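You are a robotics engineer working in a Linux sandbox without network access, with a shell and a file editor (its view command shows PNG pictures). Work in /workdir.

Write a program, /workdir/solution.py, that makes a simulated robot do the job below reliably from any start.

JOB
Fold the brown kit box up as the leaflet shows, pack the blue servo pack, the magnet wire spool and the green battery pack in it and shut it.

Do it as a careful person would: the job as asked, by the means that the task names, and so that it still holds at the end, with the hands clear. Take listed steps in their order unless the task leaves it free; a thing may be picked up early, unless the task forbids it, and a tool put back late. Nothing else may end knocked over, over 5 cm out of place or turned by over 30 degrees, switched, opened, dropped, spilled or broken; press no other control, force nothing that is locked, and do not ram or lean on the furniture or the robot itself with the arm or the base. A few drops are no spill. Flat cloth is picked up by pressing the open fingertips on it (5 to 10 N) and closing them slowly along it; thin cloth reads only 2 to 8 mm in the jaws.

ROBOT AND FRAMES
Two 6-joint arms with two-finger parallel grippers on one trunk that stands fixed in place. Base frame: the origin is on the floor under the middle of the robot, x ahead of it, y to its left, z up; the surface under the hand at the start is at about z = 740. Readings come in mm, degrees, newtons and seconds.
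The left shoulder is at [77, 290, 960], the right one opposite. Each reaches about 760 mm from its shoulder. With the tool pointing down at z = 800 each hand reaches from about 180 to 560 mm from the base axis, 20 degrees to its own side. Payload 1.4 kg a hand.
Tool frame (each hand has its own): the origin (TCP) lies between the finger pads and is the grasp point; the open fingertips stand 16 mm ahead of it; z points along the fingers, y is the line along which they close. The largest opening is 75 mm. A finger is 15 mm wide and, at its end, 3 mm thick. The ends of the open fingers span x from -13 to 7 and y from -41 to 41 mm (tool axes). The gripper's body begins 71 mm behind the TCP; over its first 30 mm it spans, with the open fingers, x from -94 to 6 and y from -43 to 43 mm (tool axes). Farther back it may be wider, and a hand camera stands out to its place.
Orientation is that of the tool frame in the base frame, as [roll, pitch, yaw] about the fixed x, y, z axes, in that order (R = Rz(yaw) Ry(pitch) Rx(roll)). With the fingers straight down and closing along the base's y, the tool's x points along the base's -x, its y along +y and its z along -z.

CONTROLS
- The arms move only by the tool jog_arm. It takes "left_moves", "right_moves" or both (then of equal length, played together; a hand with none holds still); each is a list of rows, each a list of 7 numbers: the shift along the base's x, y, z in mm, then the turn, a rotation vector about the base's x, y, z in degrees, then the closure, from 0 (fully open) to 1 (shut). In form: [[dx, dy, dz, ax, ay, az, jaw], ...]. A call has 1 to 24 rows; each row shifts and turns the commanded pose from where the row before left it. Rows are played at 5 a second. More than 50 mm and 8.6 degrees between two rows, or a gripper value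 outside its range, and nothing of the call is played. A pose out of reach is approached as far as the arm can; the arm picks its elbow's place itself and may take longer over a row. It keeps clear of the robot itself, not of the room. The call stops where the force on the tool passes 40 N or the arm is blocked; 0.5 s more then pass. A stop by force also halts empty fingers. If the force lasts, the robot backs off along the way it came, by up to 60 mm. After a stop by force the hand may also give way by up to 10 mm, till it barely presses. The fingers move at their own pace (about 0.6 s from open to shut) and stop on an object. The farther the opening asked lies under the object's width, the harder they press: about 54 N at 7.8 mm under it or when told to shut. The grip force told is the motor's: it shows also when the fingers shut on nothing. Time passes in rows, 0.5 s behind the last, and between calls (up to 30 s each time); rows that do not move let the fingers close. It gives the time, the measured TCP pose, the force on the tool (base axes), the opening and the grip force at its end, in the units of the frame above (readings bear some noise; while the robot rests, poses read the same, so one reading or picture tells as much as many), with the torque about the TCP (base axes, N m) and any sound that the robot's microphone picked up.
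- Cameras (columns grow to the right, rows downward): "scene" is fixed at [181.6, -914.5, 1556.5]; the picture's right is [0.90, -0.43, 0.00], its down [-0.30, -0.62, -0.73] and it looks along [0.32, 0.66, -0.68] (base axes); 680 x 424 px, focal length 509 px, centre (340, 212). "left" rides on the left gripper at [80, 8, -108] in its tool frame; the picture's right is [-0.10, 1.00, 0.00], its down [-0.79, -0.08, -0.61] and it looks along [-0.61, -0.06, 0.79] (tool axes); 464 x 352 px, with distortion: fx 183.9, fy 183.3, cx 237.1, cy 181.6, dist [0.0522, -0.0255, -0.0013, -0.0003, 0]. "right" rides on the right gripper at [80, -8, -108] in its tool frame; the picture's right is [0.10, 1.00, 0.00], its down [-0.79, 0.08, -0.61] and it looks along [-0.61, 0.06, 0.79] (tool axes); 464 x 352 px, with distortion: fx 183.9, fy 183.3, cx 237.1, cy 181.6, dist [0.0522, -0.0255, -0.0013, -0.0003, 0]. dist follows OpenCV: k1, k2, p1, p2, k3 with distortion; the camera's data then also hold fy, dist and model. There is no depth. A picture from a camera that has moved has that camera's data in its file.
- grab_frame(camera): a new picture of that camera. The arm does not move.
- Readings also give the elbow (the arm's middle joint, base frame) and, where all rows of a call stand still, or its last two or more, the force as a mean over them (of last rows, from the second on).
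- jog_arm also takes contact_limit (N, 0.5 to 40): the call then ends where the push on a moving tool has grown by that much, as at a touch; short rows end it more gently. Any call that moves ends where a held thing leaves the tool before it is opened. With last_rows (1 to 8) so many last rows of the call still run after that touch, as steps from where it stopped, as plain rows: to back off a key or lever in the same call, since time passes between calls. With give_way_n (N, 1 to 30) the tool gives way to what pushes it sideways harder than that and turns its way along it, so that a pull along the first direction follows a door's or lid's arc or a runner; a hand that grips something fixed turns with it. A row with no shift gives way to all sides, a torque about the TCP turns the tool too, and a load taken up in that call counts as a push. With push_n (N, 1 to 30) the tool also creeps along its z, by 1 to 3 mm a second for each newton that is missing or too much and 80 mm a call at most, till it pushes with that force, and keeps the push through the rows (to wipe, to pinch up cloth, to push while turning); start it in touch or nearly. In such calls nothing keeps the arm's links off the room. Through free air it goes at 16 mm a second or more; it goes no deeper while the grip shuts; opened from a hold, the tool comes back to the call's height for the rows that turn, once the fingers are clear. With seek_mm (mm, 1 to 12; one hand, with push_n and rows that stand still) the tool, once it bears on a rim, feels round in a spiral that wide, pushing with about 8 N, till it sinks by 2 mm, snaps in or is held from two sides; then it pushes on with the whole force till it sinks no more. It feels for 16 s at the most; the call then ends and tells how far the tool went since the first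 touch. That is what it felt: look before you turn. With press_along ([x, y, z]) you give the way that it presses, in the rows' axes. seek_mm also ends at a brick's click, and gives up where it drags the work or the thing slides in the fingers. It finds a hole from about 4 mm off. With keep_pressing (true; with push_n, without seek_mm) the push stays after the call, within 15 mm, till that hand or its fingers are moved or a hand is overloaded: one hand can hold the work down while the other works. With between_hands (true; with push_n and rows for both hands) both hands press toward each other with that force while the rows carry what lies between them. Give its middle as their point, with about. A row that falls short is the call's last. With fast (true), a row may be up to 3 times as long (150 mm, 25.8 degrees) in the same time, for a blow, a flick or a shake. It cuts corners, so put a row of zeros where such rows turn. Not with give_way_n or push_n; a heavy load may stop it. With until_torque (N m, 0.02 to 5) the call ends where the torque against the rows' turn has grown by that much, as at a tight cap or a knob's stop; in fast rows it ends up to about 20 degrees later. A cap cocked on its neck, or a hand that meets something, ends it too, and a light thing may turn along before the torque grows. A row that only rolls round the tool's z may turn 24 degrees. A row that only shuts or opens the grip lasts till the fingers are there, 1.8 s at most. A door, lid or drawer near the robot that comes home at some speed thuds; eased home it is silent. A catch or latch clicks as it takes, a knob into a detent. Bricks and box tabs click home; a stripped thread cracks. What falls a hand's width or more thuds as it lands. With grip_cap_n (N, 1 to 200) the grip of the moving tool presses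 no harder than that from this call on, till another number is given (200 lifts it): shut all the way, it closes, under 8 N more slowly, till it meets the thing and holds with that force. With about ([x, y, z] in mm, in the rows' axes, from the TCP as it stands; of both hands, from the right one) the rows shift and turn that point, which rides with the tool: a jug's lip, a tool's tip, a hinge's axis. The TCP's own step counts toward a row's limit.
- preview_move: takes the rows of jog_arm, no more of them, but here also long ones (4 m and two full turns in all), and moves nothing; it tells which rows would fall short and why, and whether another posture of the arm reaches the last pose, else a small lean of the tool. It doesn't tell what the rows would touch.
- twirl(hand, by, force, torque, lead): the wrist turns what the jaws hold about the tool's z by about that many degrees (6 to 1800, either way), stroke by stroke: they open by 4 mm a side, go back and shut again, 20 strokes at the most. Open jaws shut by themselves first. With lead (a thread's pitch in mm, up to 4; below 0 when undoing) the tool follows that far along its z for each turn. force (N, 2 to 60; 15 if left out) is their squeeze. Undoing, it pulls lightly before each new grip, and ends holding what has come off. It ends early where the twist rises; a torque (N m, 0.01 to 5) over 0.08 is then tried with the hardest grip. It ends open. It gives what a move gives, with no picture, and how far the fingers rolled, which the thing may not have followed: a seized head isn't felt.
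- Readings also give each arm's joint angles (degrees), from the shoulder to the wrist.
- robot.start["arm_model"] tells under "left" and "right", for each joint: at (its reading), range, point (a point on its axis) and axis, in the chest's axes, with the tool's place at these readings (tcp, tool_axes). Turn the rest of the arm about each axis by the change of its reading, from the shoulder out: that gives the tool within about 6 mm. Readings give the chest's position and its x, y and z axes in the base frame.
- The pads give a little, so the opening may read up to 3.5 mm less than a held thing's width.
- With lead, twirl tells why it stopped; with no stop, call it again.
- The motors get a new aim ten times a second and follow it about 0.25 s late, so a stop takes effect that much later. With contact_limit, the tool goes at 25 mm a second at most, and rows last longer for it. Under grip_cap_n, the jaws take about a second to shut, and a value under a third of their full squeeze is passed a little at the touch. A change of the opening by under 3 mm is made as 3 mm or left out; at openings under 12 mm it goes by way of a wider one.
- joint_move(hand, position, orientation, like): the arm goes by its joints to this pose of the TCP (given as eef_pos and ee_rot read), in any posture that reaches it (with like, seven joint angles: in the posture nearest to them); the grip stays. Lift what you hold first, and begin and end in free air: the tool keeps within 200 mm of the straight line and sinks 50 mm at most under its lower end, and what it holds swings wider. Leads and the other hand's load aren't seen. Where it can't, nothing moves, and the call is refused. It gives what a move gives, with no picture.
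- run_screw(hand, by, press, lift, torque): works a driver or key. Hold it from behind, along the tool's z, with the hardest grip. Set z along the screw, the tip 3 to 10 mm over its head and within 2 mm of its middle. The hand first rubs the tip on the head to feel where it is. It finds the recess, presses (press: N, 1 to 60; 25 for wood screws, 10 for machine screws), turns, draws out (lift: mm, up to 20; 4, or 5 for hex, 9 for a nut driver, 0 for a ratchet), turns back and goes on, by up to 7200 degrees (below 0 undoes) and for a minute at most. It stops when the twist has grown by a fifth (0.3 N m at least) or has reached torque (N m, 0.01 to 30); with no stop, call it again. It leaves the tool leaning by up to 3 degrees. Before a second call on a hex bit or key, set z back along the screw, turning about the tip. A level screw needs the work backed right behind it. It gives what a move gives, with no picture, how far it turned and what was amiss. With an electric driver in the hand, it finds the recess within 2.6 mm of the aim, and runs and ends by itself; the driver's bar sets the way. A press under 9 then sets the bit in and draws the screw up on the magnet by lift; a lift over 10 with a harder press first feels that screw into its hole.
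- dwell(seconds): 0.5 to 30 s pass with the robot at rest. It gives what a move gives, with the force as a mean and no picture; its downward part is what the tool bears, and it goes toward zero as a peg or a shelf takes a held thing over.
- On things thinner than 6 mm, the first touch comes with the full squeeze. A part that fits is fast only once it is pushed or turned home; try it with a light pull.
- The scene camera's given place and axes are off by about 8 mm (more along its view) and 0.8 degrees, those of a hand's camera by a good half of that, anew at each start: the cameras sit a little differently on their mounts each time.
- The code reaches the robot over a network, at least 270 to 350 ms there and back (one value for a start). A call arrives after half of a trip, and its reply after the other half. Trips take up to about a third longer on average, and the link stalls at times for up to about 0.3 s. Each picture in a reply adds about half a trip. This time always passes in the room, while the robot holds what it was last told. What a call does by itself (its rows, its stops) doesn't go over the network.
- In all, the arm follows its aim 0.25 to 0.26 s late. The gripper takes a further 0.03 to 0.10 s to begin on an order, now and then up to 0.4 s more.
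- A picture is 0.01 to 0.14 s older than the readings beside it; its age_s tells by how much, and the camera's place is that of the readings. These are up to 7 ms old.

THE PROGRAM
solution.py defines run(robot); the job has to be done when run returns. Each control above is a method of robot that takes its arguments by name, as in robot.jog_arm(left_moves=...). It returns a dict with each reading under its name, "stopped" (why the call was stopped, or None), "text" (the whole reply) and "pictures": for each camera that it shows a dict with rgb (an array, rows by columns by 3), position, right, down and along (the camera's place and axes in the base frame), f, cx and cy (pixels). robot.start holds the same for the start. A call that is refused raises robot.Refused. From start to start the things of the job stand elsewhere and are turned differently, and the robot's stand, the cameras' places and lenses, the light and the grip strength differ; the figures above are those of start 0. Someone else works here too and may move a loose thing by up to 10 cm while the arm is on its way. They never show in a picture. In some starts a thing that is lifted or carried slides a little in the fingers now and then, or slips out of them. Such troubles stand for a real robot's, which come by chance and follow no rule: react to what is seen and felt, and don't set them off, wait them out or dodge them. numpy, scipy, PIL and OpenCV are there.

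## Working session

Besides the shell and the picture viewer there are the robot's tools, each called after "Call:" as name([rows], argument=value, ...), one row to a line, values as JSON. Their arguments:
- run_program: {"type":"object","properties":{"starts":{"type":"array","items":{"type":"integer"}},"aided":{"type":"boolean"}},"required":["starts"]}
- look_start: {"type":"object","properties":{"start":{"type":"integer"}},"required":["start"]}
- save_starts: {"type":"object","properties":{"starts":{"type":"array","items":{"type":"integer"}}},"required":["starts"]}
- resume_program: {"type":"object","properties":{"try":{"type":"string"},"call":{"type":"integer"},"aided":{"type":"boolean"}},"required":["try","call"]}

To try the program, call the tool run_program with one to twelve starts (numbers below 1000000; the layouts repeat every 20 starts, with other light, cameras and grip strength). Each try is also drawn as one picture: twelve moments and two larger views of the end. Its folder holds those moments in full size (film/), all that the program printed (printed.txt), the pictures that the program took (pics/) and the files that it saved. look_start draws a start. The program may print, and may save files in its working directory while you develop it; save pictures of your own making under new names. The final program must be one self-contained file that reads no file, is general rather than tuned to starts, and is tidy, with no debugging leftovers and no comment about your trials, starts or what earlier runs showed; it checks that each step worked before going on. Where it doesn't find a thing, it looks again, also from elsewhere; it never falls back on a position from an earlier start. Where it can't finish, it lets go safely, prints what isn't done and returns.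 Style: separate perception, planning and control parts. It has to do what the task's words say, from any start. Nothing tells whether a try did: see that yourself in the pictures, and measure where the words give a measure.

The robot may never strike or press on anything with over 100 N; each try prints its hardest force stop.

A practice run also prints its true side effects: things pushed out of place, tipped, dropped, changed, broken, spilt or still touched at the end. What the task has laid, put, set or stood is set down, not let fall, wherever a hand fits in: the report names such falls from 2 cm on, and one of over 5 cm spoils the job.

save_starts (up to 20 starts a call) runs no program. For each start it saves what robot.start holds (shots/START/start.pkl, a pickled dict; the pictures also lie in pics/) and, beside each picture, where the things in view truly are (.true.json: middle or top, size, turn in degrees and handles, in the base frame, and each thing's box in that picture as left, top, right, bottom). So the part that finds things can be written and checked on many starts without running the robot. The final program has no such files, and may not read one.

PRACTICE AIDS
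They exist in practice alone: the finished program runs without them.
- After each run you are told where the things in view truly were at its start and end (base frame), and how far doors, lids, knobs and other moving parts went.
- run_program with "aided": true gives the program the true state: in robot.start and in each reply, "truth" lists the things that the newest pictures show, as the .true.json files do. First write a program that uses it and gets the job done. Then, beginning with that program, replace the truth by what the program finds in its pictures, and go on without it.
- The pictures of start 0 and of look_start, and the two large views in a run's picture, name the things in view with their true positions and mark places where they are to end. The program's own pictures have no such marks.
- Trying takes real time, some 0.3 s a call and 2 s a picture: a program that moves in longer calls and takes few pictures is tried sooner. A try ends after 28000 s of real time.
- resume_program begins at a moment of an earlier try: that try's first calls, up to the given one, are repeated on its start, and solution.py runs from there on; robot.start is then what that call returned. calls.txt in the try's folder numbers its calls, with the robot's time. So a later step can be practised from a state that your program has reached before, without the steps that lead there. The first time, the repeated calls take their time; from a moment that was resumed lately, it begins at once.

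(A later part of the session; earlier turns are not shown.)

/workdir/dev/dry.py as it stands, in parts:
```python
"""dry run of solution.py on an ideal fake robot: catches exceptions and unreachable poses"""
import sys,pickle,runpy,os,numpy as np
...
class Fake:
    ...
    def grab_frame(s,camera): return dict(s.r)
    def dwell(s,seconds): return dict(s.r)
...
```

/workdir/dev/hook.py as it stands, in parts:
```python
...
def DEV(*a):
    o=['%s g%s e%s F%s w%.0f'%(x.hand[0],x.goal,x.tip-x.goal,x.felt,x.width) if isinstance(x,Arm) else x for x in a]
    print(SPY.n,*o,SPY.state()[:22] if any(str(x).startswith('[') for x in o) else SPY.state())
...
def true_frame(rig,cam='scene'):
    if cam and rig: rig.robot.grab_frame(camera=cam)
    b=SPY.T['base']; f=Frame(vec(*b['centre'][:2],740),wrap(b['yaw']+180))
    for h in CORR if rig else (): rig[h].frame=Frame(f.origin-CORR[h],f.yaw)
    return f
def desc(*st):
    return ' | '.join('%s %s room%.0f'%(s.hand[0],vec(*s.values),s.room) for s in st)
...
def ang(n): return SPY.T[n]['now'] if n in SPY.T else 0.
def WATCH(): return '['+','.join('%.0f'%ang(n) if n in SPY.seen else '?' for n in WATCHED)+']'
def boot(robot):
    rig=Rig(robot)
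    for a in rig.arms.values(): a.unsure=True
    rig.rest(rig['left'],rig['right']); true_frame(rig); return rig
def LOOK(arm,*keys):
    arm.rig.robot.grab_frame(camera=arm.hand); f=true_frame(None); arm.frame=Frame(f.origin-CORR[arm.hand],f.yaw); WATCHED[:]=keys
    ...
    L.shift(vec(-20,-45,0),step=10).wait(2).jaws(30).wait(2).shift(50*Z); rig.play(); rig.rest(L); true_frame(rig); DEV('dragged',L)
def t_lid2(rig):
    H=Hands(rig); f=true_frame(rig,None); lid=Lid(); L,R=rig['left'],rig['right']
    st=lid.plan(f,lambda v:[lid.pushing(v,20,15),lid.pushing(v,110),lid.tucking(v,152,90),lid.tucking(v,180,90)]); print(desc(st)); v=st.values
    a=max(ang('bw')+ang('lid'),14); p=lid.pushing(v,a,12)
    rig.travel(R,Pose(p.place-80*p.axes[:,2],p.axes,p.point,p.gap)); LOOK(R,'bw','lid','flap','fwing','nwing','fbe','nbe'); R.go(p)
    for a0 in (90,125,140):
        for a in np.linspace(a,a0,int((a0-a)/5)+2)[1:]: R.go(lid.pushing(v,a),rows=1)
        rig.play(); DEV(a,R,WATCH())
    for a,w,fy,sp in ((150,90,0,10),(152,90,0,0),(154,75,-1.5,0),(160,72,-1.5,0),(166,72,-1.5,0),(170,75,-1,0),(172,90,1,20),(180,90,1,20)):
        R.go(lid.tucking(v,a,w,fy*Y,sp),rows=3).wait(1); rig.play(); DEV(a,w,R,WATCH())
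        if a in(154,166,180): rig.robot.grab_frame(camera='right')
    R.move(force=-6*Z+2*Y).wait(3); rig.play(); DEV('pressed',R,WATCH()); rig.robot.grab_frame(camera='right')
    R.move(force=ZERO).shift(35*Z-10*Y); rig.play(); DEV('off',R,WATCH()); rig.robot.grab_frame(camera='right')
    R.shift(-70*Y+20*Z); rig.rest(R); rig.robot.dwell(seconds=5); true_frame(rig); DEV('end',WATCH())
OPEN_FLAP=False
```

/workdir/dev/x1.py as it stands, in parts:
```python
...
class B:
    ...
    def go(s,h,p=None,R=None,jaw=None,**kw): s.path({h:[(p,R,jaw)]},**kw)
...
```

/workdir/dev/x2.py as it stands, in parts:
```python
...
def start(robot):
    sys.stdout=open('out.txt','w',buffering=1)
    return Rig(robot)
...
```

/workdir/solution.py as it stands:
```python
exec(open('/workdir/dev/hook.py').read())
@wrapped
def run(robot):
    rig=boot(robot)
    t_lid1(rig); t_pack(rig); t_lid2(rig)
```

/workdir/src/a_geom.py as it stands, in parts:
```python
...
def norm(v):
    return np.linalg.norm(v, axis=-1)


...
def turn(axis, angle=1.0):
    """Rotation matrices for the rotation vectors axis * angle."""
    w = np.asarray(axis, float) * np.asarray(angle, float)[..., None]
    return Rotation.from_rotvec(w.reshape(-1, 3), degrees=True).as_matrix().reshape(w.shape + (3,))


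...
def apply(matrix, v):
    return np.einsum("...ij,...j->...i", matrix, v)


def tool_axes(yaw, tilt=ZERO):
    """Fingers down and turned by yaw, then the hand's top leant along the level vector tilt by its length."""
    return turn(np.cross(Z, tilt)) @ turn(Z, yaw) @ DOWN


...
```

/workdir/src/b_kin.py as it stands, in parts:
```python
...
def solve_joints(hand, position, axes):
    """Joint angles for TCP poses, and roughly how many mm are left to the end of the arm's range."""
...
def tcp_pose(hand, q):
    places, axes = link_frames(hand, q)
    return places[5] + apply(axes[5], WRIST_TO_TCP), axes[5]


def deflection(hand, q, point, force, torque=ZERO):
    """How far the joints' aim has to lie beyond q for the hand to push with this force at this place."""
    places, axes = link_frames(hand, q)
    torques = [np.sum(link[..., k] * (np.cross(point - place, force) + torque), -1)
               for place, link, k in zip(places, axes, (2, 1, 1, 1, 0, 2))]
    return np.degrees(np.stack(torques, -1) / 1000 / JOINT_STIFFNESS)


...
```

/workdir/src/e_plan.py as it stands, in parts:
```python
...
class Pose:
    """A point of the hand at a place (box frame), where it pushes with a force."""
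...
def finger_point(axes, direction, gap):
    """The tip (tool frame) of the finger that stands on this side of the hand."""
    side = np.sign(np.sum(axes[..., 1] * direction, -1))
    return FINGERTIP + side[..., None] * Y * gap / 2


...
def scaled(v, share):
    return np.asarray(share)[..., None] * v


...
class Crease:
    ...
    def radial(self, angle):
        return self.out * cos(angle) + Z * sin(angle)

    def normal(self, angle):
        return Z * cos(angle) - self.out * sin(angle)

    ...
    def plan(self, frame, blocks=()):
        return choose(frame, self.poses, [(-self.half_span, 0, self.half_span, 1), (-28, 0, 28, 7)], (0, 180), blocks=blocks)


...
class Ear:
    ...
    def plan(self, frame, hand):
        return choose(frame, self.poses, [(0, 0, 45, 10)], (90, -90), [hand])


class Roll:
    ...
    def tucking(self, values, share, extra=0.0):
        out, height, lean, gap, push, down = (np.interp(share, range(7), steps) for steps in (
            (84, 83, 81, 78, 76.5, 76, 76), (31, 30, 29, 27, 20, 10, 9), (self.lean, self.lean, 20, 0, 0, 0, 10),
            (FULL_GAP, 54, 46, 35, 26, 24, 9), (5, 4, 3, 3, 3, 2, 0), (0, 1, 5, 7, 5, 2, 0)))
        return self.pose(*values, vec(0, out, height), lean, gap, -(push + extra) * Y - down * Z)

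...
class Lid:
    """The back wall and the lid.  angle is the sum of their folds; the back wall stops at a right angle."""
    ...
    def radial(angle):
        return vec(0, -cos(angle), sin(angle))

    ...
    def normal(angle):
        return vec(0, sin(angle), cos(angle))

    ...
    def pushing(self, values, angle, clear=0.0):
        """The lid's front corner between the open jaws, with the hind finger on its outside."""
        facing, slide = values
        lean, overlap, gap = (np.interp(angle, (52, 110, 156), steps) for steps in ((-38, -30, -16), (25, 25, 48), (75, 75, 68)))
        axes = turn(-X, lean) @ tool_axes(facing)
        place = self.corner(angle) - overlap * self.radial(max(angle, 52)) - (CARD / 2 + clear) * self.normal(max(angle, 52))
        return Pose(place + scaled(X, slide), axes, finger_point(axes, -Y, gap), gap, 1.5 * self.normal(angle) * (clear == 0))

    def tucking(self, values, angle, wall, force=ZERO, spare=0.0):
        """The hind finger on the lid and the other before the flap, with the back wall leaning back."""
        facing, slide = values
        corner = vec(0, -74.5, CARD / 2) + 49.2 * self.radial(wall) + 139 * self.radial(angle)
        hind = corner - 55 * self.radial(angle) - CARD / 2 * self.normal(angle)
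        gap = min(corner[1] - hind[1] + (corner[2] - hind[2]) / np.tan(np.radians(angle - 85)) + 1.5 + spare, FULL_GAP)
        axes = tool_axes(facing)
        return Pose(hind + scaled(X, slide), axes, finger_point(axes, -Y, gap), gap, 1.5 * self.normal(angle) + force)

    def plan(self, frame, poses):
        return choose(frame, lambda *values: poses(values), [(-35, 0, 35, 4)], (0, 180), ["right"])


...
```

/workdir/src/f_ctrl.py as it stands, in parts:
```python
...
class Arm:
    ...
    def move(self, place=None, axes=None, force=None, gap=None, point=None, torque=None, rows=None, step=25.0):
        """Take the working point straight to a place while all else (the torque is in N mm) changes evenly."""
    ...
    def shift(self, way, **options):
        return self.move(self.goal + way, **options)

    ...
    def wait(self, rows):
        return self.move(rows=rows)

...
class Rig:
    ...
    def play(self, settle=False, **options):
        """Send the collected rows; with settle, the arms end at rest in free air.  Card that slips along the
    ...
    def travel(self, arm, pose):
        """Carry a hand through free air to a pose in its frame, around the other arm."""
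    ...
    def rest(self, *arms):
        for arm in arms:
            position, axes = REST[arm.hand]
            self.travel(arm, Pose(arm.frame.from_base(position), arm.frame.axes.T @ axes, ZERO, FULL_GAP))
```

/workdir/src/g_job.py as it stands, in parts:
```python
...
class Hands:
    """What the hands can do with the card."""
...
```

View /workdir/view/a.png

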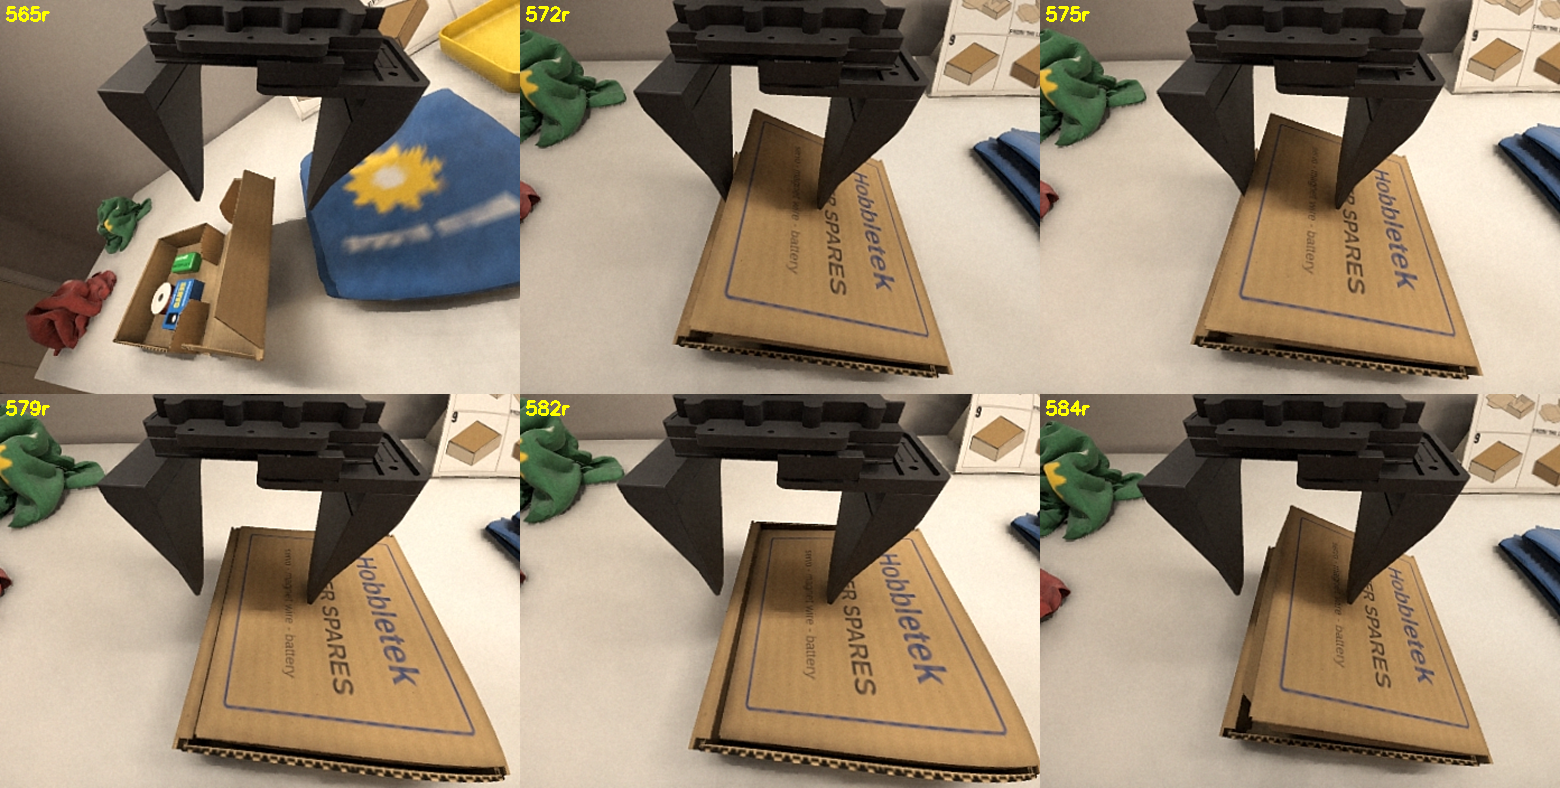

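```bash
cd /workdir; python - <<'E'
s=open('src/e_plan.py').read()
a=s.index("    def tucking(self, values, angle, wall"); b=s.index("    def plan(self, frame, poses):")
s=s[:a]+'''    def tucking(self, values, angle, flap, down, lift, force):
        """The fore finger on the flap, this far down from its crease, and the hind finger by lift above the lid."""
        facing, slide = values
        corner = self.corner(angle)
        fore = corner + down * self.radial(angle + flap) - CARD / 2 * self.normal(angle + flap)
        span = fore - (corner - 44 * self.radial(angle) - (CARD / 2 + lift) * self.normal(angle))
        axes = turn(-X, np.degrees(np.arctan2(-span[2], span[1]))) @ tool_axes(facing)
        return Pose(fore + scaled(X, slide), axes, finger_point(axes, Y, norm(span)), norm(span), force)

    def pressing(self, values, angle, force=ZERO):
        facing, slide = values
        axes = turn(X, 8) @ tool_axes(facing)
        place = self.corner(angle) - 40 * self.radial(angle) - CARD / 2 * self.normal(angle)
        return Pose(place + scaled(X, slide), axes, finger_point(axes, -Y, 60), 60, 2 * self.normal(angle) + force)

'''+s[b:]
open('src/e_plan.py','w').write(s)
s=open('dev/hook.py').read()
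a=s.index("def t_lid2(rig):"); b=s.index("OPEN_FLAP=False")
s=s[:a]+'''def t_lid2(rig,hold=0):
    H=Hands(rig); f=true_frame(rig,None); lid=Lid(); L,R=rig['left'],rig['right']
    st=lid.plan(f,lambda v:[lid.pushing(v,20,15),lid.pushing(v,110),lid.tucking(v,159,100,33,0,-3*Y),lid.pressing(v,180)]); print(desc(st)); v=st.values
    a=max(ang('bw')+ang('lid'),14); p=lid.pushing(v,a,12)
    rig.travel(R,Pose(p.place-80*p.axes[:,2],p.axes,p.point,p.gap)); LOOK(R,'bw','lid','flap','fwing','nwing'); R.go(p)
    for a0 in (90,132):
        for a in np.linspace(a,a0,int((a0-a)/5)+2)[1:]: R.go(lid.pushing(v,a),rows=1)
        rig.play(); DEV(a,R,WATCH())
    r=ang('flap')
    for a,fl,b,lift,fy,fz in ((134,r,29,0,0,-1),(140,r+12,30,5,0,-1.5),(146,(r+105)/2,31,5,-1,-1.5),(152,88,32,4,-2,-1.5),(156,98,33,2,-3,-1),(159,102,33,0,-3,-1),(162,104,28,-2,-2.5,-2),(166,102,20,-3,-2,-2)):
        R.go(lid.tucking(v,a,fl,b,lift,vec(0,fy,fz)),rows=3).wait(1); rig.play(); DEV(a,'%.0f'%fl,R,WATCH())
        if a in(134,146,159): rig.robot.grab_frame(camera='right')
    R.go(lid.pressing(v,170),rows=4); rig.play(); DEV('170',R,WATCH())
    R.go(lid.pressing(v,180,-3*Z),rows=4).wait(2); rig.play(); DEV('180',R,WATCH())
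    R.move(force=-8*Z+1*Y).wait(3); rig.play(); DEV('pressed',R,WATCH()); rig.robot.grab_frame(camera='right')
    for _ in range(hold): rig.robot.dwell(seconds=30)
    R.move(force=ZERO).shift(12*Z); rig.play(); DEV('off',R,WATCH()); R.shift(30*Z); rig.play(); DEV('off',R,WATCH()); rig.robot.grab_frame(camera='right')
    R.shift(70*Z); rig.rest(R); true_frame(rig); DEV('end',WATCH()); rig.robot.dwell(seconds=20); true_frame(rig); DEV('end',WATCH())
'''+s[b:]
open('dev/hook.py','w').write(s)
open('solution.py','w').write('''exec(open('/workdir/dev/hook.py').read())
@wrapped
def run(robot):
    rig=boot(robot)
    t_lid2(rig)
    if ang('lid')<80: t_lid2(rig,3)
''')
E
python dev/dry.py; tail -5 /tmp/dry/out.txt | cut -c1-200; sed -n '486,492p' runs/056_start15/calls.txt
```

```text
37 lines

54 off r g[-35.   24.5  63.9] e[-3.2 -2.1  4.7] F[-0.5  0.1 -1.4] w60 [-0,0,0,0,0] B(370,62,741)1/0 
55 off r g[-35.   24.5  93.9] e[-3.4 -2.4  4.7] F[-0.5  0.1 -1.4] w60 [-0,0,0,0,0] B(370,62,741)1/0 
58 end [-0,0,0,0,0] B(370,62,741)1/0 
60 end [-0,0,0,0,0] B(370,62,741)1/0 
end 0.0
486 1055.0 s jog_arm
487 1057.7 s jog_arm
488 1058.0 s grab_frame
489 1061.9 s jog_arm
490 1064.4 s jog_arm
491 1064.7 s grab_frame
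492 1069.2 s jog_arm
```

Call:
resume_program(try="056_start15", call=489, aided=true)

```text
start 15: the program ran to its end; ended at 1129 s after 31 calls; force stops 0; side effects: none; picture: runs/058_start15/film.png
truly, at the start (base frame, mm): brown kit box middle [370.0, 62.0, 741.0], turned -179.0 degrees; blue servo pack middle [599.0, 108.0, 752.0], turned 80.0 degrees; brown kit box inside top [370.0, 60.0, 743.0], turned -179.0 degrees; magnet wire spool middle [598.0, -19.0, 751.0], turned 16.0 degrees; green battery pack middle [564.0, -115.0, 751.0], turned -117.0 degrees; brown kit box right lid wing middle [276.0, -137.0, 741.0], turned to 0.0 degrees (shut 90.0, open 0.0); brown kit box right front ear middle [259.0, 160.0, 741.0], turned to -0.0 degrees (shut 90.0, open 0.0); brown kit box front wall middle [368.0, 161.0, 741.0], turned to -0.0 degrees (shut 90.0, open 0.0); brown kit box lid middle [374.0, -132.0, 741.0], turned to 0.0 degrees (shut 90.0, open 0.0); brown kit box wall top middle [367.0, 189.0, 741.0], turned to -0.0 degrees (shut 90.0, open 0.0); brown kit box right side middle [261.0, 59.0, 741.0], turned to -0.0 degrees (shut 90.0, open 0.0); brown kit box right back ear middle [264.0, -39.0, 741.0], turned to 0.0 degrees (shut 90.0, open 0.0); brown kit box inner wall middle [367.0, 216.0, 741.0], turned to 0.0 degrees (shut 90.0, open 0.0); brown kit box back wall middle [372.0, -38.0, 741.0], turned to -0.0 degrees (shut 90.0, open 0.0); brown kit box lid flap middle [376.0, -221.0, 741.0], turned to 0.0 degrees (shut 90.0, open 0.0); brown kit box left lid wing middle [472.0, -133.0, 741.0], turned to 0.0 degrees (shut 90.0, open 0.0)
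truly, at the end (base frame, mm): brown kit box middle [340.0, -15.0, 741.0], turned 174.0 degrees; brown kit box inside top [340.0, -17.0, 743.0], turned 174.0 degrees; magnet wire spool middle [323.0, 14.0, 754.0], turned 47.0 degrees; green battery pack middle [378.0, -20.0, 754.0], turned -97.0 degrees; red t-shirt middle [345.0, 402.0, 775.0], its own corners (two of the hem, then the upper outer ends) [[300.0, 396.0, 743.0], [340.0, 389.0, 741.0], [391.0, 329.0, 741.0], [325.0, 503.0, 741.0]], the middle of its top edge [399.0, 416.0, 747.0], 20% lying open; folded blue t-shirt middle [398.0, -350.0, 771.0], turned -89.0 degrees; folded blue t-shirt middle [400.0, -338.0, 750.0], turned -91.0 degrees; blue tray middle [329.0, -570.0, 757.0], turned -90.0 degrees; brown kit box back wall middle [332.0, -90.0, 766.0], turned to 87.4 degrees (shut 90.0, open 0.0); brown kit box right back ear middle [276.0, -80.0, 766.0], turned to 89.4 degrees (shut 90.0, open 0.0); brown kit box left back ear middle [389.0, -92.0, 766.0], turned to 89.4 degrees (shut 90.0, open 0.0); brown kit box wall top middle [348.0, 56.0, 791.0], turned to 82.8 degrees (shut 90.0, open 0.0); brown kit box right front ear middle [294.0, 62.0, 766.0], turned to 89.6 degrees (shut 90.0, open 0.0); brown kit box front wall middle [349.0, 59.0, 766.0], turned to 89.5 degrees (shut 90.0, open 0.0); brown kit box inner wall middle [348.0, 52.0, 767.0], turned to 96.3 degrees (shut 90.0, open 0.0); brown kit box lid flap middle [347.0, 48.0, 772.0], turned to 87.6 degrees (shut 90.0, open 0.0)
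truly, parts that move: brown kit box right lid wing turns from 90 (shut) to 0 (open) degrees: 0 at the start, 0 to 91 on the way, 90.4 at the end; brown kit box right front ear turns from 90 (shut) to 0 (open) degrees: -0 at the start, -0 to 89.6 on the way, 89.6 at the end; brown kit box front wall turns from 90 (shut) to 0 (open) degrees: -0 at the start, -0 to 89.6 on the way, 89.5 at the end; brown kit box lid turns from 90 (shut) to 0 (open) degrees: 0 at the start, -0.4 to 92.2 on the way, 92 at the end; brown kit box wall top turns from 90 (shut) to 0 (open) degrees: -0 at the start, -0 to 82.8 on the way, 82.8 at the end; brown kit box right side turns from 90 (shut) to 0 (open) degrees: -0 at the start, -0 to 89.5 on the way, 89.5 at the end; brown kit box right back ear turns from 90 (shut) to 0 (open) degrees: 0 at the start, 0 to 90 on the way, 89.4 at the end; brown kit box inner wall turns from 90 (shut) to 0 (open) degrees: 0 at the start, 0 to 97.8 on the way, 96.3 at the end
```

```bash
cd /workdir; ./o | cut -c1-130
```

```text
r [  0. -35.] room-15
8 90.0 r g[-35.  -82.7 164.1] e[-1.3  3.1  1.9] F[-2.7 -2.4 -0.7] w75 [82,9,47,95,91] B(343,-10,741)-6/0 fla
9 132.0 r g[-35.   -6.6 128. ] e[-1.4  1.3  2. ] F[-3.4 -4.1  0.3] w72 [90,40,48,95,91] B(343,-10,741)-6/0 fla
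10 134 48 r g[-35.   51.1 151. ] e[-1.3 -4.3  0.7] F[2.  2.2 1.2] w69 [90,40,59,95,91] B(343,-10,741)-6/0 fla
12 140 60 r g[-35.   60.7 131.1] e[-2.5 -2.2 -1.4] F[-2.7 -2.9 -0.1] w69 [90,45,74,95,91] B(343,-10,741)-7/0 fla
13 146 76 r g[-35.   64.6 108.4] e[-2.3 -4.5 -1. ] F[-3.2 -4.2  1.5] w63 [90,52,89,95,91] B(343,-10,741)-7/0 fla
15 152 88 r g[-35.   65.4  88.8] e[-1.9 -6.  -0.8] F[-4.  -4.2  1.2] w59 [90,60,98,95,91] B(343,-10,741)-7/0 fla
16 156 98 r g[-35.   62.9  75.7] e[-1.5 -8.5  5.8] F[-2.2 -2.7  1.6] w53 [87,65,106,95,91] B(343,-10,741)-7/0 fla
17 159 102 r g[-35.   61.8  68. ] e[ -2.3 -12.5  10.4] F[-1.  -2.3  1.2] w50 [84,70,111,95,91] B(343,-10,741)-7/0 fla
19 162 104 r g[-35.   61.   65.7] e[ -2.9 -16.4   5.3] F[3.  4.7 1.9] w47 [86,75,118,95,90] B(341,-14,741)-6/0 fla
20 166 102 r g[-35.   62.4  64.2] e[ -3.  -18.4   9.9] F[3.4 5.5 5.6] w45 [85,75,122,95,90] B(341,-15,741)-6/0 fla
21 170 r g[-35.   22.8  69.1] e[ -4.6 -15.1  -3.1] F[ 2.6  2.7 -0.2] w60 [89,82,94,95,90] B(340,-15,741)-6/0 fla
22 180 r g[-35.   24.5  51.9] e[-5.2 -9.8 -4.6] F[ 0.7 -1.1  4.8] w60 [90,92,88,95,90] B(340,-15,741)-6/0 wt=
23 pressed r g[-35.   24.5  51.9] e[-5.5 -9.6 -4.9] F[-0.2 -2.9  7.8] w60 [90,92,88,95,90] B(340,-15,741)-6/0 wt=
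25 off r g[-35.   24.5  63.9] e[-1.4 -3.4 -1.3] F[ 0.4 -0.4 -1.9] w60 [87,92,88,95,90] B(340,-15,741)-6/0 wt=
26 off r g[-35.   24.5  93.9] e[-0.3  0.4  2.6] F[-0.7  0.4 -1.4] w60 [87,92,88,95,90] B(340,-15,741)-6/0 wt=
29 end [87,?,88,?,?] B(340,-15,741)-6/0 bw=
31 end [87,?,88,?,?] B(340,-15,741)-6/0 bw=
end None
```

View /workdir/runs/058_start15/film.png

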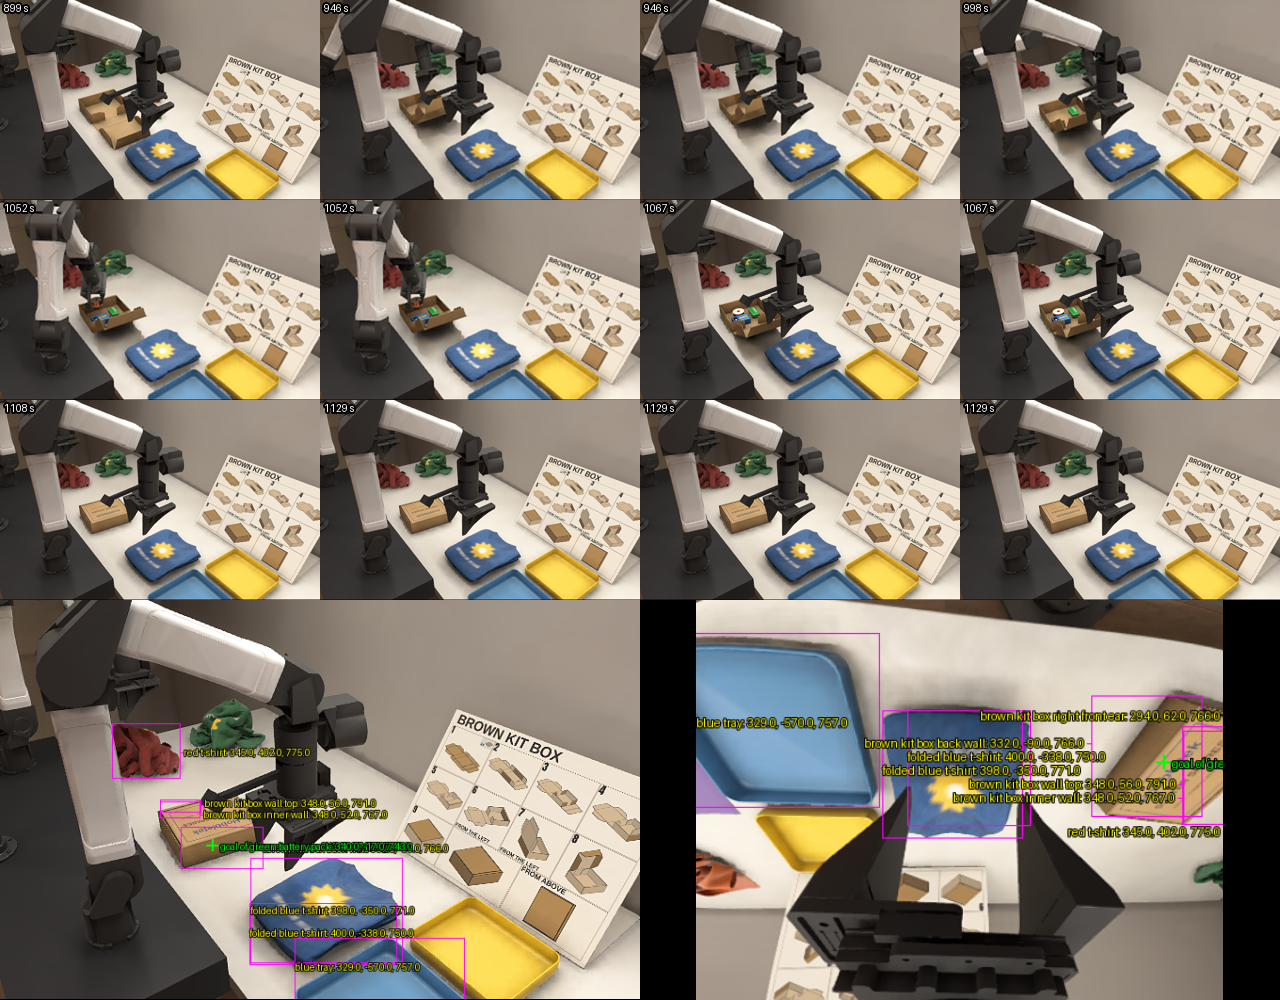

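```bash
cd /workdir; ls dev; cat dev/v0.py; cat dev/v3.py; cat dev/v6.py
```

```text
__pycache__
balls.pkl
blk.py
blk2.py
cal.pkl
cfit.py
cfit2.py
cfit3.py
cfit4.py
chk.py
cm.py
cmd.py
csamp.py
csamp2.py
cval.py
dry.py
fr.py
hook.py
kfit.py
kin0.py
kin1.py
kp.py
kp2.py
lay.py
lg.py
p1.py
p2.py
rw.py
samp1.pkl
samp2.pkl
samp3.pkl
samp4.pkl
sheet.py
sol_fold.py
tips.py
tr.py
v0.py
v1.py
v2.py
v3.py
v4.py
v5.py
v6.py
x0.py
x1.py
x2.py
x3.py
import sys,cv2; sys.path.insert(0,'/workdir/dev')
from x2 import *
from scipy.ndimage import map_coordinates
from scipy.optimize import least_squares
class Cam:
    def __init__(s,pic):
        s.rgb=np.asarray(pic['rgb']); s.p=np.array(pic['position'],float)
        M=np.array([pic['right'],pic['down'],pic['along']],float).T; U,_,V=np.linalg.svd(M); s.R=U@V
        s.f=A(pic['f'],pic.get('fy',pic['f'])); s.c=A(pic['cx'],pic['cy']); s.k=np.array(pic.get('dist',[0]*5),float)
        f=cv2.GaussianBlur(s.rgb.astype(np.float32),(0,0),.7); s.lum=f.mean(2); s.br=(f[...,0]-f[...,2])/(f.sum(2)+30)
    def proj(s,P,e=np.zeros(6)):
        Q=(P-s.p-e[:3])@(vr(e[3:])@s.R); z=np.maximum(Q[:,2],1); x,y=Q[:,0]/z,Q[:,1]/z; r=np.minimum(x*x+y*y,3)
        k1,k2,p1,p2,k3=s.k; d=1+k1*r+k2*r*r+k3*r**3
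        return np.c_[x*d+2*p1*x*y+p2*(r+2*x*x),y*d+p1*(r+2*y*y)+2*p2*x*y]*s.f+s.c,Q[:,2]
HALF=np.array([(0,176),(30,176),(30,179),(62,179),(62,176),(80,176),(80,130),(84,124),(84,74.5),(86.5,74.5),(86.5,129.8),(120,129.8),(131,112),(131,71.2),(133.4,71.2),(133.4,-71.2),(131,-71.2),(131,-108),(120,-126.4),(86.5,-126.4),(86.5,-74.5),(84,-74.5),(84,-123.7),(79.5,-123.7),(79.5,-128),(92,-135),(104,-148),(116.5,-172),(116.5,-240),(79.5,-256),(79.5,-262.7),(75,-262.7),(62,-302.7),(0,-302.7)])
def samples(half,step=5):
    P=np.vstack([half,half[::-1][1:-1]*[-1,1]]); S=[];N=[]
    for a,b in zip(P,np.roll(P,-1,0)):
        l=np.linalg.norm(b-a); t=(b-a)/l
        if l<8: continue
        for k in np.linspace(3,l-3,max(1,int(l/step))):
            m=a+t*k
            if 83<abs(m[0])<88 and 72<abs(m[1])<130: continue
            S.append(m); N.append([-t[1],t[0]])
    return np.array(S),np.array(N)
def fit(cam,pb,Rb,half=HALF,e=np.zeros(6),ranges=(22,14,8,5,3,3)):
    S,N=samples(half); N3=np.c_[N,0*N[:,0]]@Rb.T; P0=pb+np.c_[S,0*S[:,0]]@Rb.T
    for rg in ranges:
        P=P0+np.outer(((cam.p+e[:3]-P0)*N3).sum(1)<0,[0,0,2.7])
        x,z=cam.proj(P,e); t=cam.proj(P+np.cross(N3,[0,0,1]),e)[0]-x; n=np.c_[-t[:,1],t[:,0]]; n/=np.linalg.norm(n,axis=1)[:,None]
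        n*=np.sign(((cam.proj(P+N3,e)[0]-x)*n).sum(1))[:,None]
        k=np.arange(-rg-3,rg+3.1,.5); X=x[:,None]+n[:,None]*k[:,None]
        b=map_coordinates(cam.br,[X[...,1],X[...,0]],order=1,cval=np.nan); l=map_coordinates(cam.lum,[X[...,1],X[...,0]],order=1,cval=0)
        gr=np.nan_to_num(b[:,4:-8]-b[:,8:-4],nan=0)*(l[:,12:]>0.85*l[:,:-12])*(l[:,:-12]>45)*(b[:,:-12]>0.11)
        i=gr.argmax(1); r=np.arange(len(i)); ok=(gr[r,i]>0.03)&(z>30)&(i>0)&(i<gr.shape[1]-1)
        i=np.clip(i,1,gr.shape[1]-2); a0,a1,a2=gr[r,i-1],gr[r,i],gr[r,i+1]; d=k[6:-6][i]+.25*(a0-a2)/np.minimum(a0-2*a1+a2,-1e-9)
        Y=(x+n*d[:,None])[ok]; Pk=P[ok]; nk=n[ok]
        s=least_squares(lambda v:np.r_[((cam.proj(Pk,v)[0]-Y)*nk).sum(1),v*[.03,.03,.03,.1,.1,.1]],e,loss='cauchy',f_scale=max(.7,rg/5)); e=s.x
    return e,ok.sum(),np.median(np.abs(s.fun[:-6]))
def rect(cam,e,pb,Rb,sc=2.5):
    u,v=np.meshgrid(np.arange(150,-150,-1/sc),np.arange(200,-320,-1/sc),indexing='ij')
    x,z=cam.proj(pb+np.c_[u.ravel(),v.ravel(),0*u.ravel()+2.7]@Rb.T,e); x=x.reshape(*u.shape,2).astype(np.float32); z=z.reshape(u.shape)
    im=cv2.remap(cam.rgb,x[...,0],x[...,1],cv2.INTER_CUBIC).astype(float)
    return im,(im.mean(2)>70)*(z>30)*((cam.p[2]-740)/np.maximum(z,30)**2)**3
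if __name__=='__main__':
    acc=0;W=0;out=[]
    for run in ('009_start15','009_start3'):
        log=pickle.load(open('/workdir/runs/'+run+'/log.pkl','rb'))
        b=[t for k,d,r in log for t in r.get('truth',[]) if t['name']=='brown kit box'][0]; pb=A(*b['centre'][:2],740); Rb=Rz(b['yaw']+180)
        for k,d,r in log:
            if k!='pic' or d['cam']=='scene': continue
            h=d['cam']; cam=Cam(r['pictures'][h]); e,n,m=fit(cam,pb,Rb); st=d['state']; p=np.array(st[h+'_eef_pos']); R=eul(st[h+'_ee_rot'])
            tip=p+R@TIP; dt=e[:3]+(vr(e[3:])-np.eye(3))@(tip-cam.p)
            print(run[4:],h[0],n,'%.2f'%m,'tip',dt,'rot',e[3:],'rot(tool)',R.T@e[3:],'q',Kin(h).ik(p,R)[0].round())
            out.append((run,h,p,R,cam.p,cam.R,e,n,m))
            if m<.6 and n>60: im,w=rect(cam,e,pb,Rb); acc=acc+im*w[...,None]; W=W+w
    im=(acc/(W[...,None]+1e-30)).clip(0,255).astype(np.uint8)[...,::-1].copy()
    P=np.vstack([HALF,HALF[::-1]*[-1,1]]); cv2.polylines(im,[np.round(np.c_[200-HALF[:,1],150-HALF[:,0]]*2.5*16).astype(np.int32)],False,(0,0,255),1,shift=4)
    cv2.imwrite('/workdir/view/a.png',im); pickle.dump(out,open('/workdir/dev/cal.pkl','wb'))
from v0 import *
APEX=np.array([[5.,-39,16],[5.,39,16]])
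def apexes(cam,p,R,lum=None):
    lum=cam.lum if lum is None else lum; out=[]
    for a in APEX:
        x,b=cam.proj(p+np.array([a,a+[-12,np.sign(a[1])*3,-30]])@R.T)[0]; x0,y0=np.round(x).astype(int)-[20,18]
        P=cv2.resize(lum[y0:y0+48,x0:x0+41],None,fx=4,fy=4,interpolation=cv2.INTER_CUBIC)
        dark=np.percentile(P[-60:],25); bg=np.percentile(P[:40],30)
        n,lab,st,_=cv2.connectedComponentsWithStats((P<(dark+bg)/2).astype(np.uint8)); k=np.bincount(lab[-8:].ravel(),minlength=n)[1:].argmax()+1
        yy,xx=np.nonzero(lab==k); i=np.argsort(yy,kind='stable')[:120]
        out.append([(xx[i].mean()+.5)/4-.5+x0,(yy[i].mean()+.5)/4-.5+y0-1.2,bg/dark])
    return np.array(out)
def mount(cam,p,R,X):
    P=p+APEX@R.T
    s=least_squares(lambda v:np.r_[(cam.proj(P,np.r_[R@v[:3],R@v[3:]])[0]-X[:,:2]).ravel()/.3,v[:3]/3,v[3:]/.3],np.zeros(6))
    return s.x,np.abs(s.fun[:4]).max()*.3
if __name__=='__main__':
  for h in H:
    M=[]
    for i in range(20):
        st=pickle.load(open(f'/workdir/shots/{i}/start.pkl','rb'))
        cam=Cam(st['pictures'][h]); p=np.array(st[h+'_eef_pos']); R=eul(st[h+'_ee_rot']); X=apexes(cam,p,R); m,r=mount(cam,p,R,X); M.append(np.r_[m,r,X[:,2].min(),R.T@(cam.p-p),cam.f[0]])
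    M=np.array(M); print(h); print(M[:8]); g=(M[:,6]<.5)&(M[:,7]>1.8); print(g.sum(),'mean',M[g].mean(0),'sd',M[g].std(0))
import v0; from v0 import *
import glob
old=v0.samples
for run,skip in (('032_start15',1),('031_start15',1),('030_start15',0),('028_start15',0),('027_start15',0)):
    log=pickle.load(open('/workdir/runs/'+run+'/log.pkl','rb')); b=None; st=None
    for i,(k,d,r) in enumerate(log):
        for t in r.get('truth',[]):
            if t['name']=='brown kit box': b=t
        if 'left_eef_pos' in r: st=r
        if k!='grab_frame' or d['camera']=='scene': continue
        def smp(half):
            S,N=old(half); ok=~((S[:,0]>84)&(np.abs(S[:,1])<130)) if skip else S[:,0]<999; return S[ok],N[ok]
        v0.samples=smp
        pb=A(*b['centre'][:2],740); Rb=Rz(b['yaw']+180); h=d['camera']; cam=Cam(r['pictures'][h]); e,n,m=fit(cam,pb,Rb)
        p=np.array(st[h+'_eef_pos']); R=eul(st[h+'_ee_rot']); g=st[h+'_gripper_width']/2
        tips=p+np.array([[4,g,16],[4,-g,16]])@R.T; tt=cam.p+e[:3]+(tips-cam.p)@vr(e[3:]).T
        print(run[:3],i,h[0],n,'%.2f'%m,'rot',e[3:],'tips',((tt-pb)@Rb).ravel(),'d',(tt-tips).mean(0),'F',np.array(st[h+'_contact_force']))
        if run=='027_start15': break
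```

```bash
cd /workdir; cat > dev/w0.py <<'E'
import glob,pickle,sys
exec(''.join(open(f).read() for f in sorted(glob.glob('/workdir/src/[abc]_*.py'))))
from scipy.optimize import least_squares
np.set_printoptions(precision=1,suppress=True,linewidth=200)
D=pickle.load(open('/workdir/dev/cal.pkl','rb'))
for run in ('009_start15','009_start3'):
  for h in ('left','right'):
    d=[x for x in D if x[0]==run and x[1]==h and x[7]>60 and x[8]<.6]
    p=np.array([x[2] for x in d]);R=np.array([x[3] for x in d]);cp=np.array([x[4] for x in d]);cR=np.array([x[5] for x in d]);e=np.array([x[6] for x in d])
    q=solve_joints(h,p,R)[0]; mp=apply(np.swapaxes(R,1,2),cp-p); mR=np.swapaxes(R,1,2)@cR
    tp=cp+e[:,:3]; tR=turn(e[:,3:])@cR
    g=deflection(h,q,p-apply(R,vec(20,0,80)),-10*Z+0*p)
    def res(v,mode):
        P,A=tcp_pose(h,q+v[:6]+g*v[12]*(mode>0)+np.sign(g)*v[13:19]*(mode>1)); c=P+apply(A,mp+v[6:9]); C=A@turn(v[9:12])@mR
        r=Rotation.from_matrix(tR@np.swapaxes(C,1,2)).as_rotvec(degrees=True)
        return np.c_[tp-c+np.cross(np.radians(r),p-cp),r]
    for mode in (0,1,2):
        s=least_squares(lambda v:np.r_[(res(v,mode)/[1.5,1.5,1.5,.4,.4,.4]).ravel(),v[:6]/3,v[6:9]/3,v[9:12]/.3,v[12]/1,v[13:]/1],np.zeros(19),loss='soft_l1')
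        print(run,h,len(d),mode,'dq',s.x[:6],'m',s.x[6:12],'g %.2f'%s.x[12],s.x[13:],'rms',np.sqrt((res(s.x,mode)**2).mean(0)))
    if run=='009_start3': print(np.c_[q.round(0),res(s.x,2)])
E
python dev/w0.py
```

```text
009_start15 left 14 0 dq [ 0.4  0.8 -0.8  1.1 -0.1  1.2] m [ 7.   3.1 -0.7 -0.1 -0.8 -0. ] g 0.00 [0. 0. 0. 0. 0. 0.] rms [2.8 3.4 2.7 0.5 0.5 0.6]
009_start15 left 14 1 dq [ 0.4 -0.1 -1.   1.2  0.1  1.2] m [ 6.9  3.3  1.2 -0.2 -0.5 -0. ] g 0.14 [0. 0. 0. 0. 0. 0.] rms [2.9 3.3 2.6 0.5 0.5 0.6]
009_start15 left 14 2 dq [ 0.4 -0.  -0.9  1.1  0.1  1.2] m [ 7.   3.2  1.1 -0.2 -0.5 -0. ] g 0.12 [ 0.  -0.  -0.1  0.1  0.  -0.1] rms [2.8 3.2 2.6 0.5 0.5 0.6]
009_start15 right 14 0 dq [ 0.5  1.  -0.6 -0.7  1.1  1. ] m [ 7.   0.3  0.6 -0.1 -0.1 -0. ] g 0.00 [0. 0. 0. 0. 0. 0.] rms [2.9 2.2 2.2 0.7 0.7 0.6]
009_start15 right 14 1 dq [ 0.5  1.1 -0.6 -0.6  1.1  0.9] m [ 6.9  0.4  0.3 -0.1 -0.2 -0. ] g -0.02 [0. 0. 0. 0. 0. 0.] rms [3.  2.2 2.2 0.6 0.7 0.6]
009_start15 right 14 2 dq [ 0.5  0.8 -0.5 -0.8  1.2  1. ] m [ 6.8  0.4 -0.  -0.1 -0.1 -0. ] g 0.06 [-0.   0.1 -0.1 -0.1 -0.3 -0. ] rms [2.7 2.4 2.2 0.5 0.8 0.6]
009_start3 left 12 0 dq [ 1.8  4.5 -5.7  8.4 -0.6  1.8] m [-1.3  5.2  5.2  0.   0.2 -0. ] g 0.00 [0. 0. 0. 0. 0. 0.] rms [61.4 25.3 27.5  7.8 16.   4.7]
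009_start3 left 12 1 dq [ 1.8  2.9 -6.2  8.6 -0.5  1.7] m [-0.8  6.3  9.5 -0.   0.5 -0. ] g 0.25 [0. 0. 0. 0. 0. 0.] rms [61.9 25.2 27.4  7.8 16.   4.8]
009_start3 left 12 2 dq [ 2.   3.  -5.7  8.7 -0.5  1.9] m [-1.5  5.9 10.9 -0.   0.5 -0. ] g 0.11 [ 0.   0.2 -0.3  0.6  0.1 -0.5] rms [62.  25.3 27.4  7.7 15.8  4.6]
[[-27.   45.   85.   58.    6.   26.    3.4  -2.6   7.9   0.5   0.   -0. ]
 [-38.   24.  114.    4.   20.   35.   20.5 -51.2 -14.2   0.2   3.8  -9.8]
 [-38.   18.  122.   28.   -6.   12.   -1.8   1.1  -1.4  -1.1  -1.    0.1]
 [-40.   31.  102.   26.   -8.  101.    0.6  -0.2   3.1  -0.6   0.3   0.1]
 [-53.   29.   95.   46.   18.   77.    5.3 -57.2  34.1  13.3  -5.9 -12.3]
 [-50.   28.   90.   45.   11.   55.    0.6   7.5  -0.    0.    0.2   0.2]
 [-42.   10.  121.   50.   -0.   71.  -25.7  18.6  -6.9  -4.3 -12.   -0.5]
 [-47.   21.  108.   37.   34.    8.    3.2  15.7  -1.1   0.3   0.7  -0.3]
 [-48.   23.  110.   27.   29.  -22.  212.  -31.4 -86.7  22.5  53.1   0.3]
 [-43.   28.   95.   68.    1.   20.   -0.4   0.7  -0.4   1.3  -0.5  -0.4]
 [-43.   23.  117.    7.   10.   93.   -2.    8.6   0.3  -0.4   1.   -0.6]
 [-16.   33.   96.   31.   34.    2.    0.3  -7.5   4.5  -0.9  -0.   -0.9]]
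009_start3 right 14 0 dq [ 0.8  0.5  0.7 -2.2  1.1  2.9] m [  5.7   5.5 -11.2  -0.2  -0.8  -0. ] g 0.00 [0. 0. 0. 0. 0. 0.] rms [3.1 4.6 2.5 0.9 0.7 1. ]
009_start3 right 14 1 dq [ 0.8  0.4  0.7 -2.2  1.1  2.9] m [  5.7   5.5 -11.1  -0.2  -0.8  -0. ] g 0.01 [0. 0. 0. 0. 0. 0.] rms [3.1 4.6 2.5 0.9 0.7 1. ]
009_start3 right 14 2 dq [ 0.8  0.5  0.6 -2.2  1.1  2.9] m [  6.    5.6 -11.1  -0.2  -0.8  -0. ] g -0.04 [-0.   0.1  0.1  0.2  0.1  0. ] rms [3.1 4.5 2.5 0.9 0.7 1. ]
[[ 47.   40.   74.   48.   22.   55.    0.    5.   -2.1  -2.2  -0.8  -1.6]
 [ 54.   42.   83.   43.   33.   47.    2.3   2.9  -0.5  -1.1  -0.   -2. ]
 [ 56.    7.  136.   15.   -1.   52.   -3.2  10.5  -3.4  -0.6  -1.1  -1.4]
 [ 30.   10.  121.   25.    6.   60.   -8.7   4.    2.3  -0.7  -1.5  -0.4]
 [ 48.   48.   78.   40.   29.  -14.    1.2  -5.8   1.1  -0.    0.5  -0.4]
 [ 45.   34.   99.   21.    6.   32.   -0.1  -3.2   0.8   0.1   0.2   0.8]
 [ 41.   -0.  130.   30.   11.   43.   -4.    0.8   0.6   0.2  -0.3   0.3]
 [ 68.   42.   83.   50.   21.   39.    2.5   5.3  -4.8  -0.9  -0.   -1.3]
 [ 27.   14.  112.   37.  -11.  -52.   -2.6   0.2   1.5   0.2  -0.8   0.1]
 [ 40.   30.  109.   35.   12.   83.   -0.9  -3.    0.4   0.7  -0.1  -0.2]
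 [ 32.    9.  137.   20.   -9.   74.   -1.2  -1.9  -0.7   1.   -0.3   0.3]
 [ 36.   58.   54.   72.   -1.  -16.    0.1  -2.1  -0.3   0.4   0.4  -0.2]
 [ 62.   32.  103.   37.   -4.  -29.    3.3   4.6   6.   -1.6   1.1   1.2]
 [ 54.   16.  122.   28.   18.  -35.   -1.7   2.9  -0.6  -0.1   0.1   0.1]]
```

```bash
cd /workdir/dev; sed -i 's/print(M\[:8\])/print(np.c_[np.arange(20),M])/' v3.py; python v3.py; cat > w1.py <<'E'
import cv2,pickle,numpy as np
ims=[]
for i in (0,3,5,9,12,15):
    st=pickle.load(open(f'/workdir/shots/{i}/start.pkl','rb'))
    ims.append(np.vstack([np.asarray(st['pictures'][h]['rgb'])[::-1,::-1,::-1] for h in ('left','right')]))
cv2.imwrite('/workdir/view/a.png',np.vstack([np.hstack(ims[:3]),np.hstack(ims[3:])]))
E
python w1.py
```

```text
left
[[   0.     2.8    0.1   -3.7    0.1    0.    -0.2    0.1    2.5   79.7    7.  -108.5  183.9]
 [   1.    -5.    -1.6   -0.9    0.1   -0.1   -0.     0.     2.8   80.5    8.2 -108.7  183.9]
 [   2.    -4.    -3.7    2.9    0.1   -0.    -0.     0.1    3.    79.     8.1 -108.8  183.9]
 [   3.    -0.6    4.2    3.8   -0.1    0.    -0.1    0.1    2.8   79.8    7.  -108.3  183.9]
 [   4.     5.1    3.6    3.8   -0.2    0.2    0.1    0.1    2.2   79.     7.9 -108.6  183.9]
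 [   5.     0.5    3.2    1.     0.     0.    -0.2    0.1    4.4   80.6    7.7 -108.5  183.9]
 [   6.    -7.7   -2.9    5.2   -0.1   -0.1    0.3    0.2    1.1   80.9    7.8 -109.1  183.9]
 [   7.     4.     4.7   -3.1   -0.1    0.    -0.1    0.1    2.2   79.     7.8 -108.5  183.9]
 [   8.     6.1   -0.2   -3.9    0.2    0.1   -0.3    0.2    2.3   80.1    8.4 -108.7  183.9]
 [   9.    -6.6   -0.1    0.4    0.    -0.1   -0.1    0.1    2.5   79.6    7.1 -108.2  183.9]
 [  10.    -8.7   -7.9   16.1   -0.2    0.     0.7    0.4    3.5   80.6    8.2 -108.9  183.9]
 [  11.     0.3   -1.3    1.1    0.2    0.    -0.2    0.2    2.3   78.9    8.6 -109.2  183.9]
 [  12.    -4.7   -0.1    4.1   -0.1   -0.     0.2    0.1    3.    79.1    7.6 -108.5  183.9]
 [  13.    -1.8    1.    -3.5   -0.6   -0.1    0.9    0.6    1.2   80.5    8.2 -108.3  183.9]
 [  14.    -1.6   -0.     7.3    0.     0.1   -0.1    0.1    2.7   80.6    8.2 -108.7  183.9]
 [  15.     3.1    3.1   -0.5   -0.     0.1   -0.1    0.     2.2   80.3    7.6 -108.6  183.9]
 [  16.     0.9    3.     2.5   -0.     0.1   -0.1    0.     2.4   79.2    7.3 -108.6  183.9]
 [  17.     6.7   -2.6   -8.6    0.4    0.    -0.4    0.3    1.3   76.9    8.3 -105.1  183.9]
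 [  18.    -0.5    2.    -7.4   -0.    -0.1   -0.     0.1    3.    80.7    7.7 -108.6  183.9]
 [  19.    -3.1    2.1    0.7    0.2   -0.1   -0.5    0.3    2.1   80.4    8.8 -108.5  183.9]]
17 mean [  -0.7    0.7    1.4    0.     0.    -0.1    0.1    2.7   79.8    7.8 -108.6  183.9] sd [4.1 3.1 5.1 0.1 0.1 0.2 0.1 0.6 0.7 0.5 0.2 0. ]
right
[[   0.    -7.2    1.9    8.4   -0.    -0.     0.     0.1    2.4   79.1   -8.7 -108.3  183.9]
 [   1.    -1.7    0.1    4.3   -0.     0.     0.     0.1    3.    80.4   -8.1 -108.4  183.9]
 [   2.     1.     4.9   -3.    -0.2   -0.     0.1    0.1    2.8   79.3   -7.3 -108.1  183.9]
 [   3.     0.8    6.1   -3.6   -0.2   -0.    -0.     0.1    2.3   79.6   -8.3 -108.   183.9]
 [   4.    -6.2    4.1   12.4   -0.1    0.     0.1    0.2    2.5   79.2   -7.3 -108.3  183.9]
 [   5.    -9.7    2.4   14.2   -0.2   -0.     0.2    0.2    2.9   80.4   -8.1 -108.1  183.9]
 [   6.    -4.2   -0.5    8.5    0.1    0.    -0.2    0.1    2.8   80.7   -8.3 -108.   183.9]
 [   7.     2.5   -0.5   -1.4   -0.2    0.     0.3    0.2    2.    79.6   -7.2 -108.3  183.9]
 [   8.    -5.5   -1.2    3.9    0.1   -0.1    0.     0.1    2.9   80.5   -7.3 -108.1  183.9]
 [   9.    -3.4   -1.9    2.6   -0.1   -0.     0.3    0.2    3.    78.8   -8.2 -108.2  183.9]
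 [  10.    -8.8    2.     8.8    0.    -0.1   -0.1    0.1    3.    80.4   -7.8 -108.3  183.9]
 [  11.   -15.4    2.3   15.8    3.2   -0.1   -6.     3.3    2.1   79.2   -7.2 -108.3  183.9]
 [  12.     2.4   -2.6    2.3    0.1    0.1   -0.     0.1    2.5   79.3   -7.6 -108.4  183.9]
 [  13.   -19.3    6.    16.7    1.2   -0.2   -2.5    1.3    3.6   80.3   -8.  -108.1  183.9]
 [  14.    -4.4   -2.5    5.3    0.1   -0.    -0.1    0.1    2.7   80.5   -7.6 -108.5  183.9]
 [  15.     2.1    0.3    4.9   -0.1    0.1    0.1    0.1    2.7   80.5   -8.3 -107.9  183.9]
 [  16.    -7.5    3.5    8.7   -0.    -0.1   -0.1    0.1    3.4   79.    -7.5 -108.   183.9]
 [  17.    -7.8    8.     7.7   -0.2   -0.1   -0.1    0.1    1.5   80.2   -7.2 -108.4  183.9]
 [  18.    -0.9   -0.1    2.1    0.1    0.    -0.1    0.1    2.6   80.7   -7.9 -108.2  183.9]
 [  19.     1.3   -0.9   -1.2   -0.     0.     0.1    0.1    2.8   80.5   -7.6 -108.   183.9]]
17 mean [  -2.9    0.9    4.5   -0.    -0.     0.     0.1    2.7   79.9   -7.8 -108.2  183.9] sd [4.  2.5 5.  0.1 0.  0.1 0.  0.3 0.7 0.4 0.2 0. ]
```

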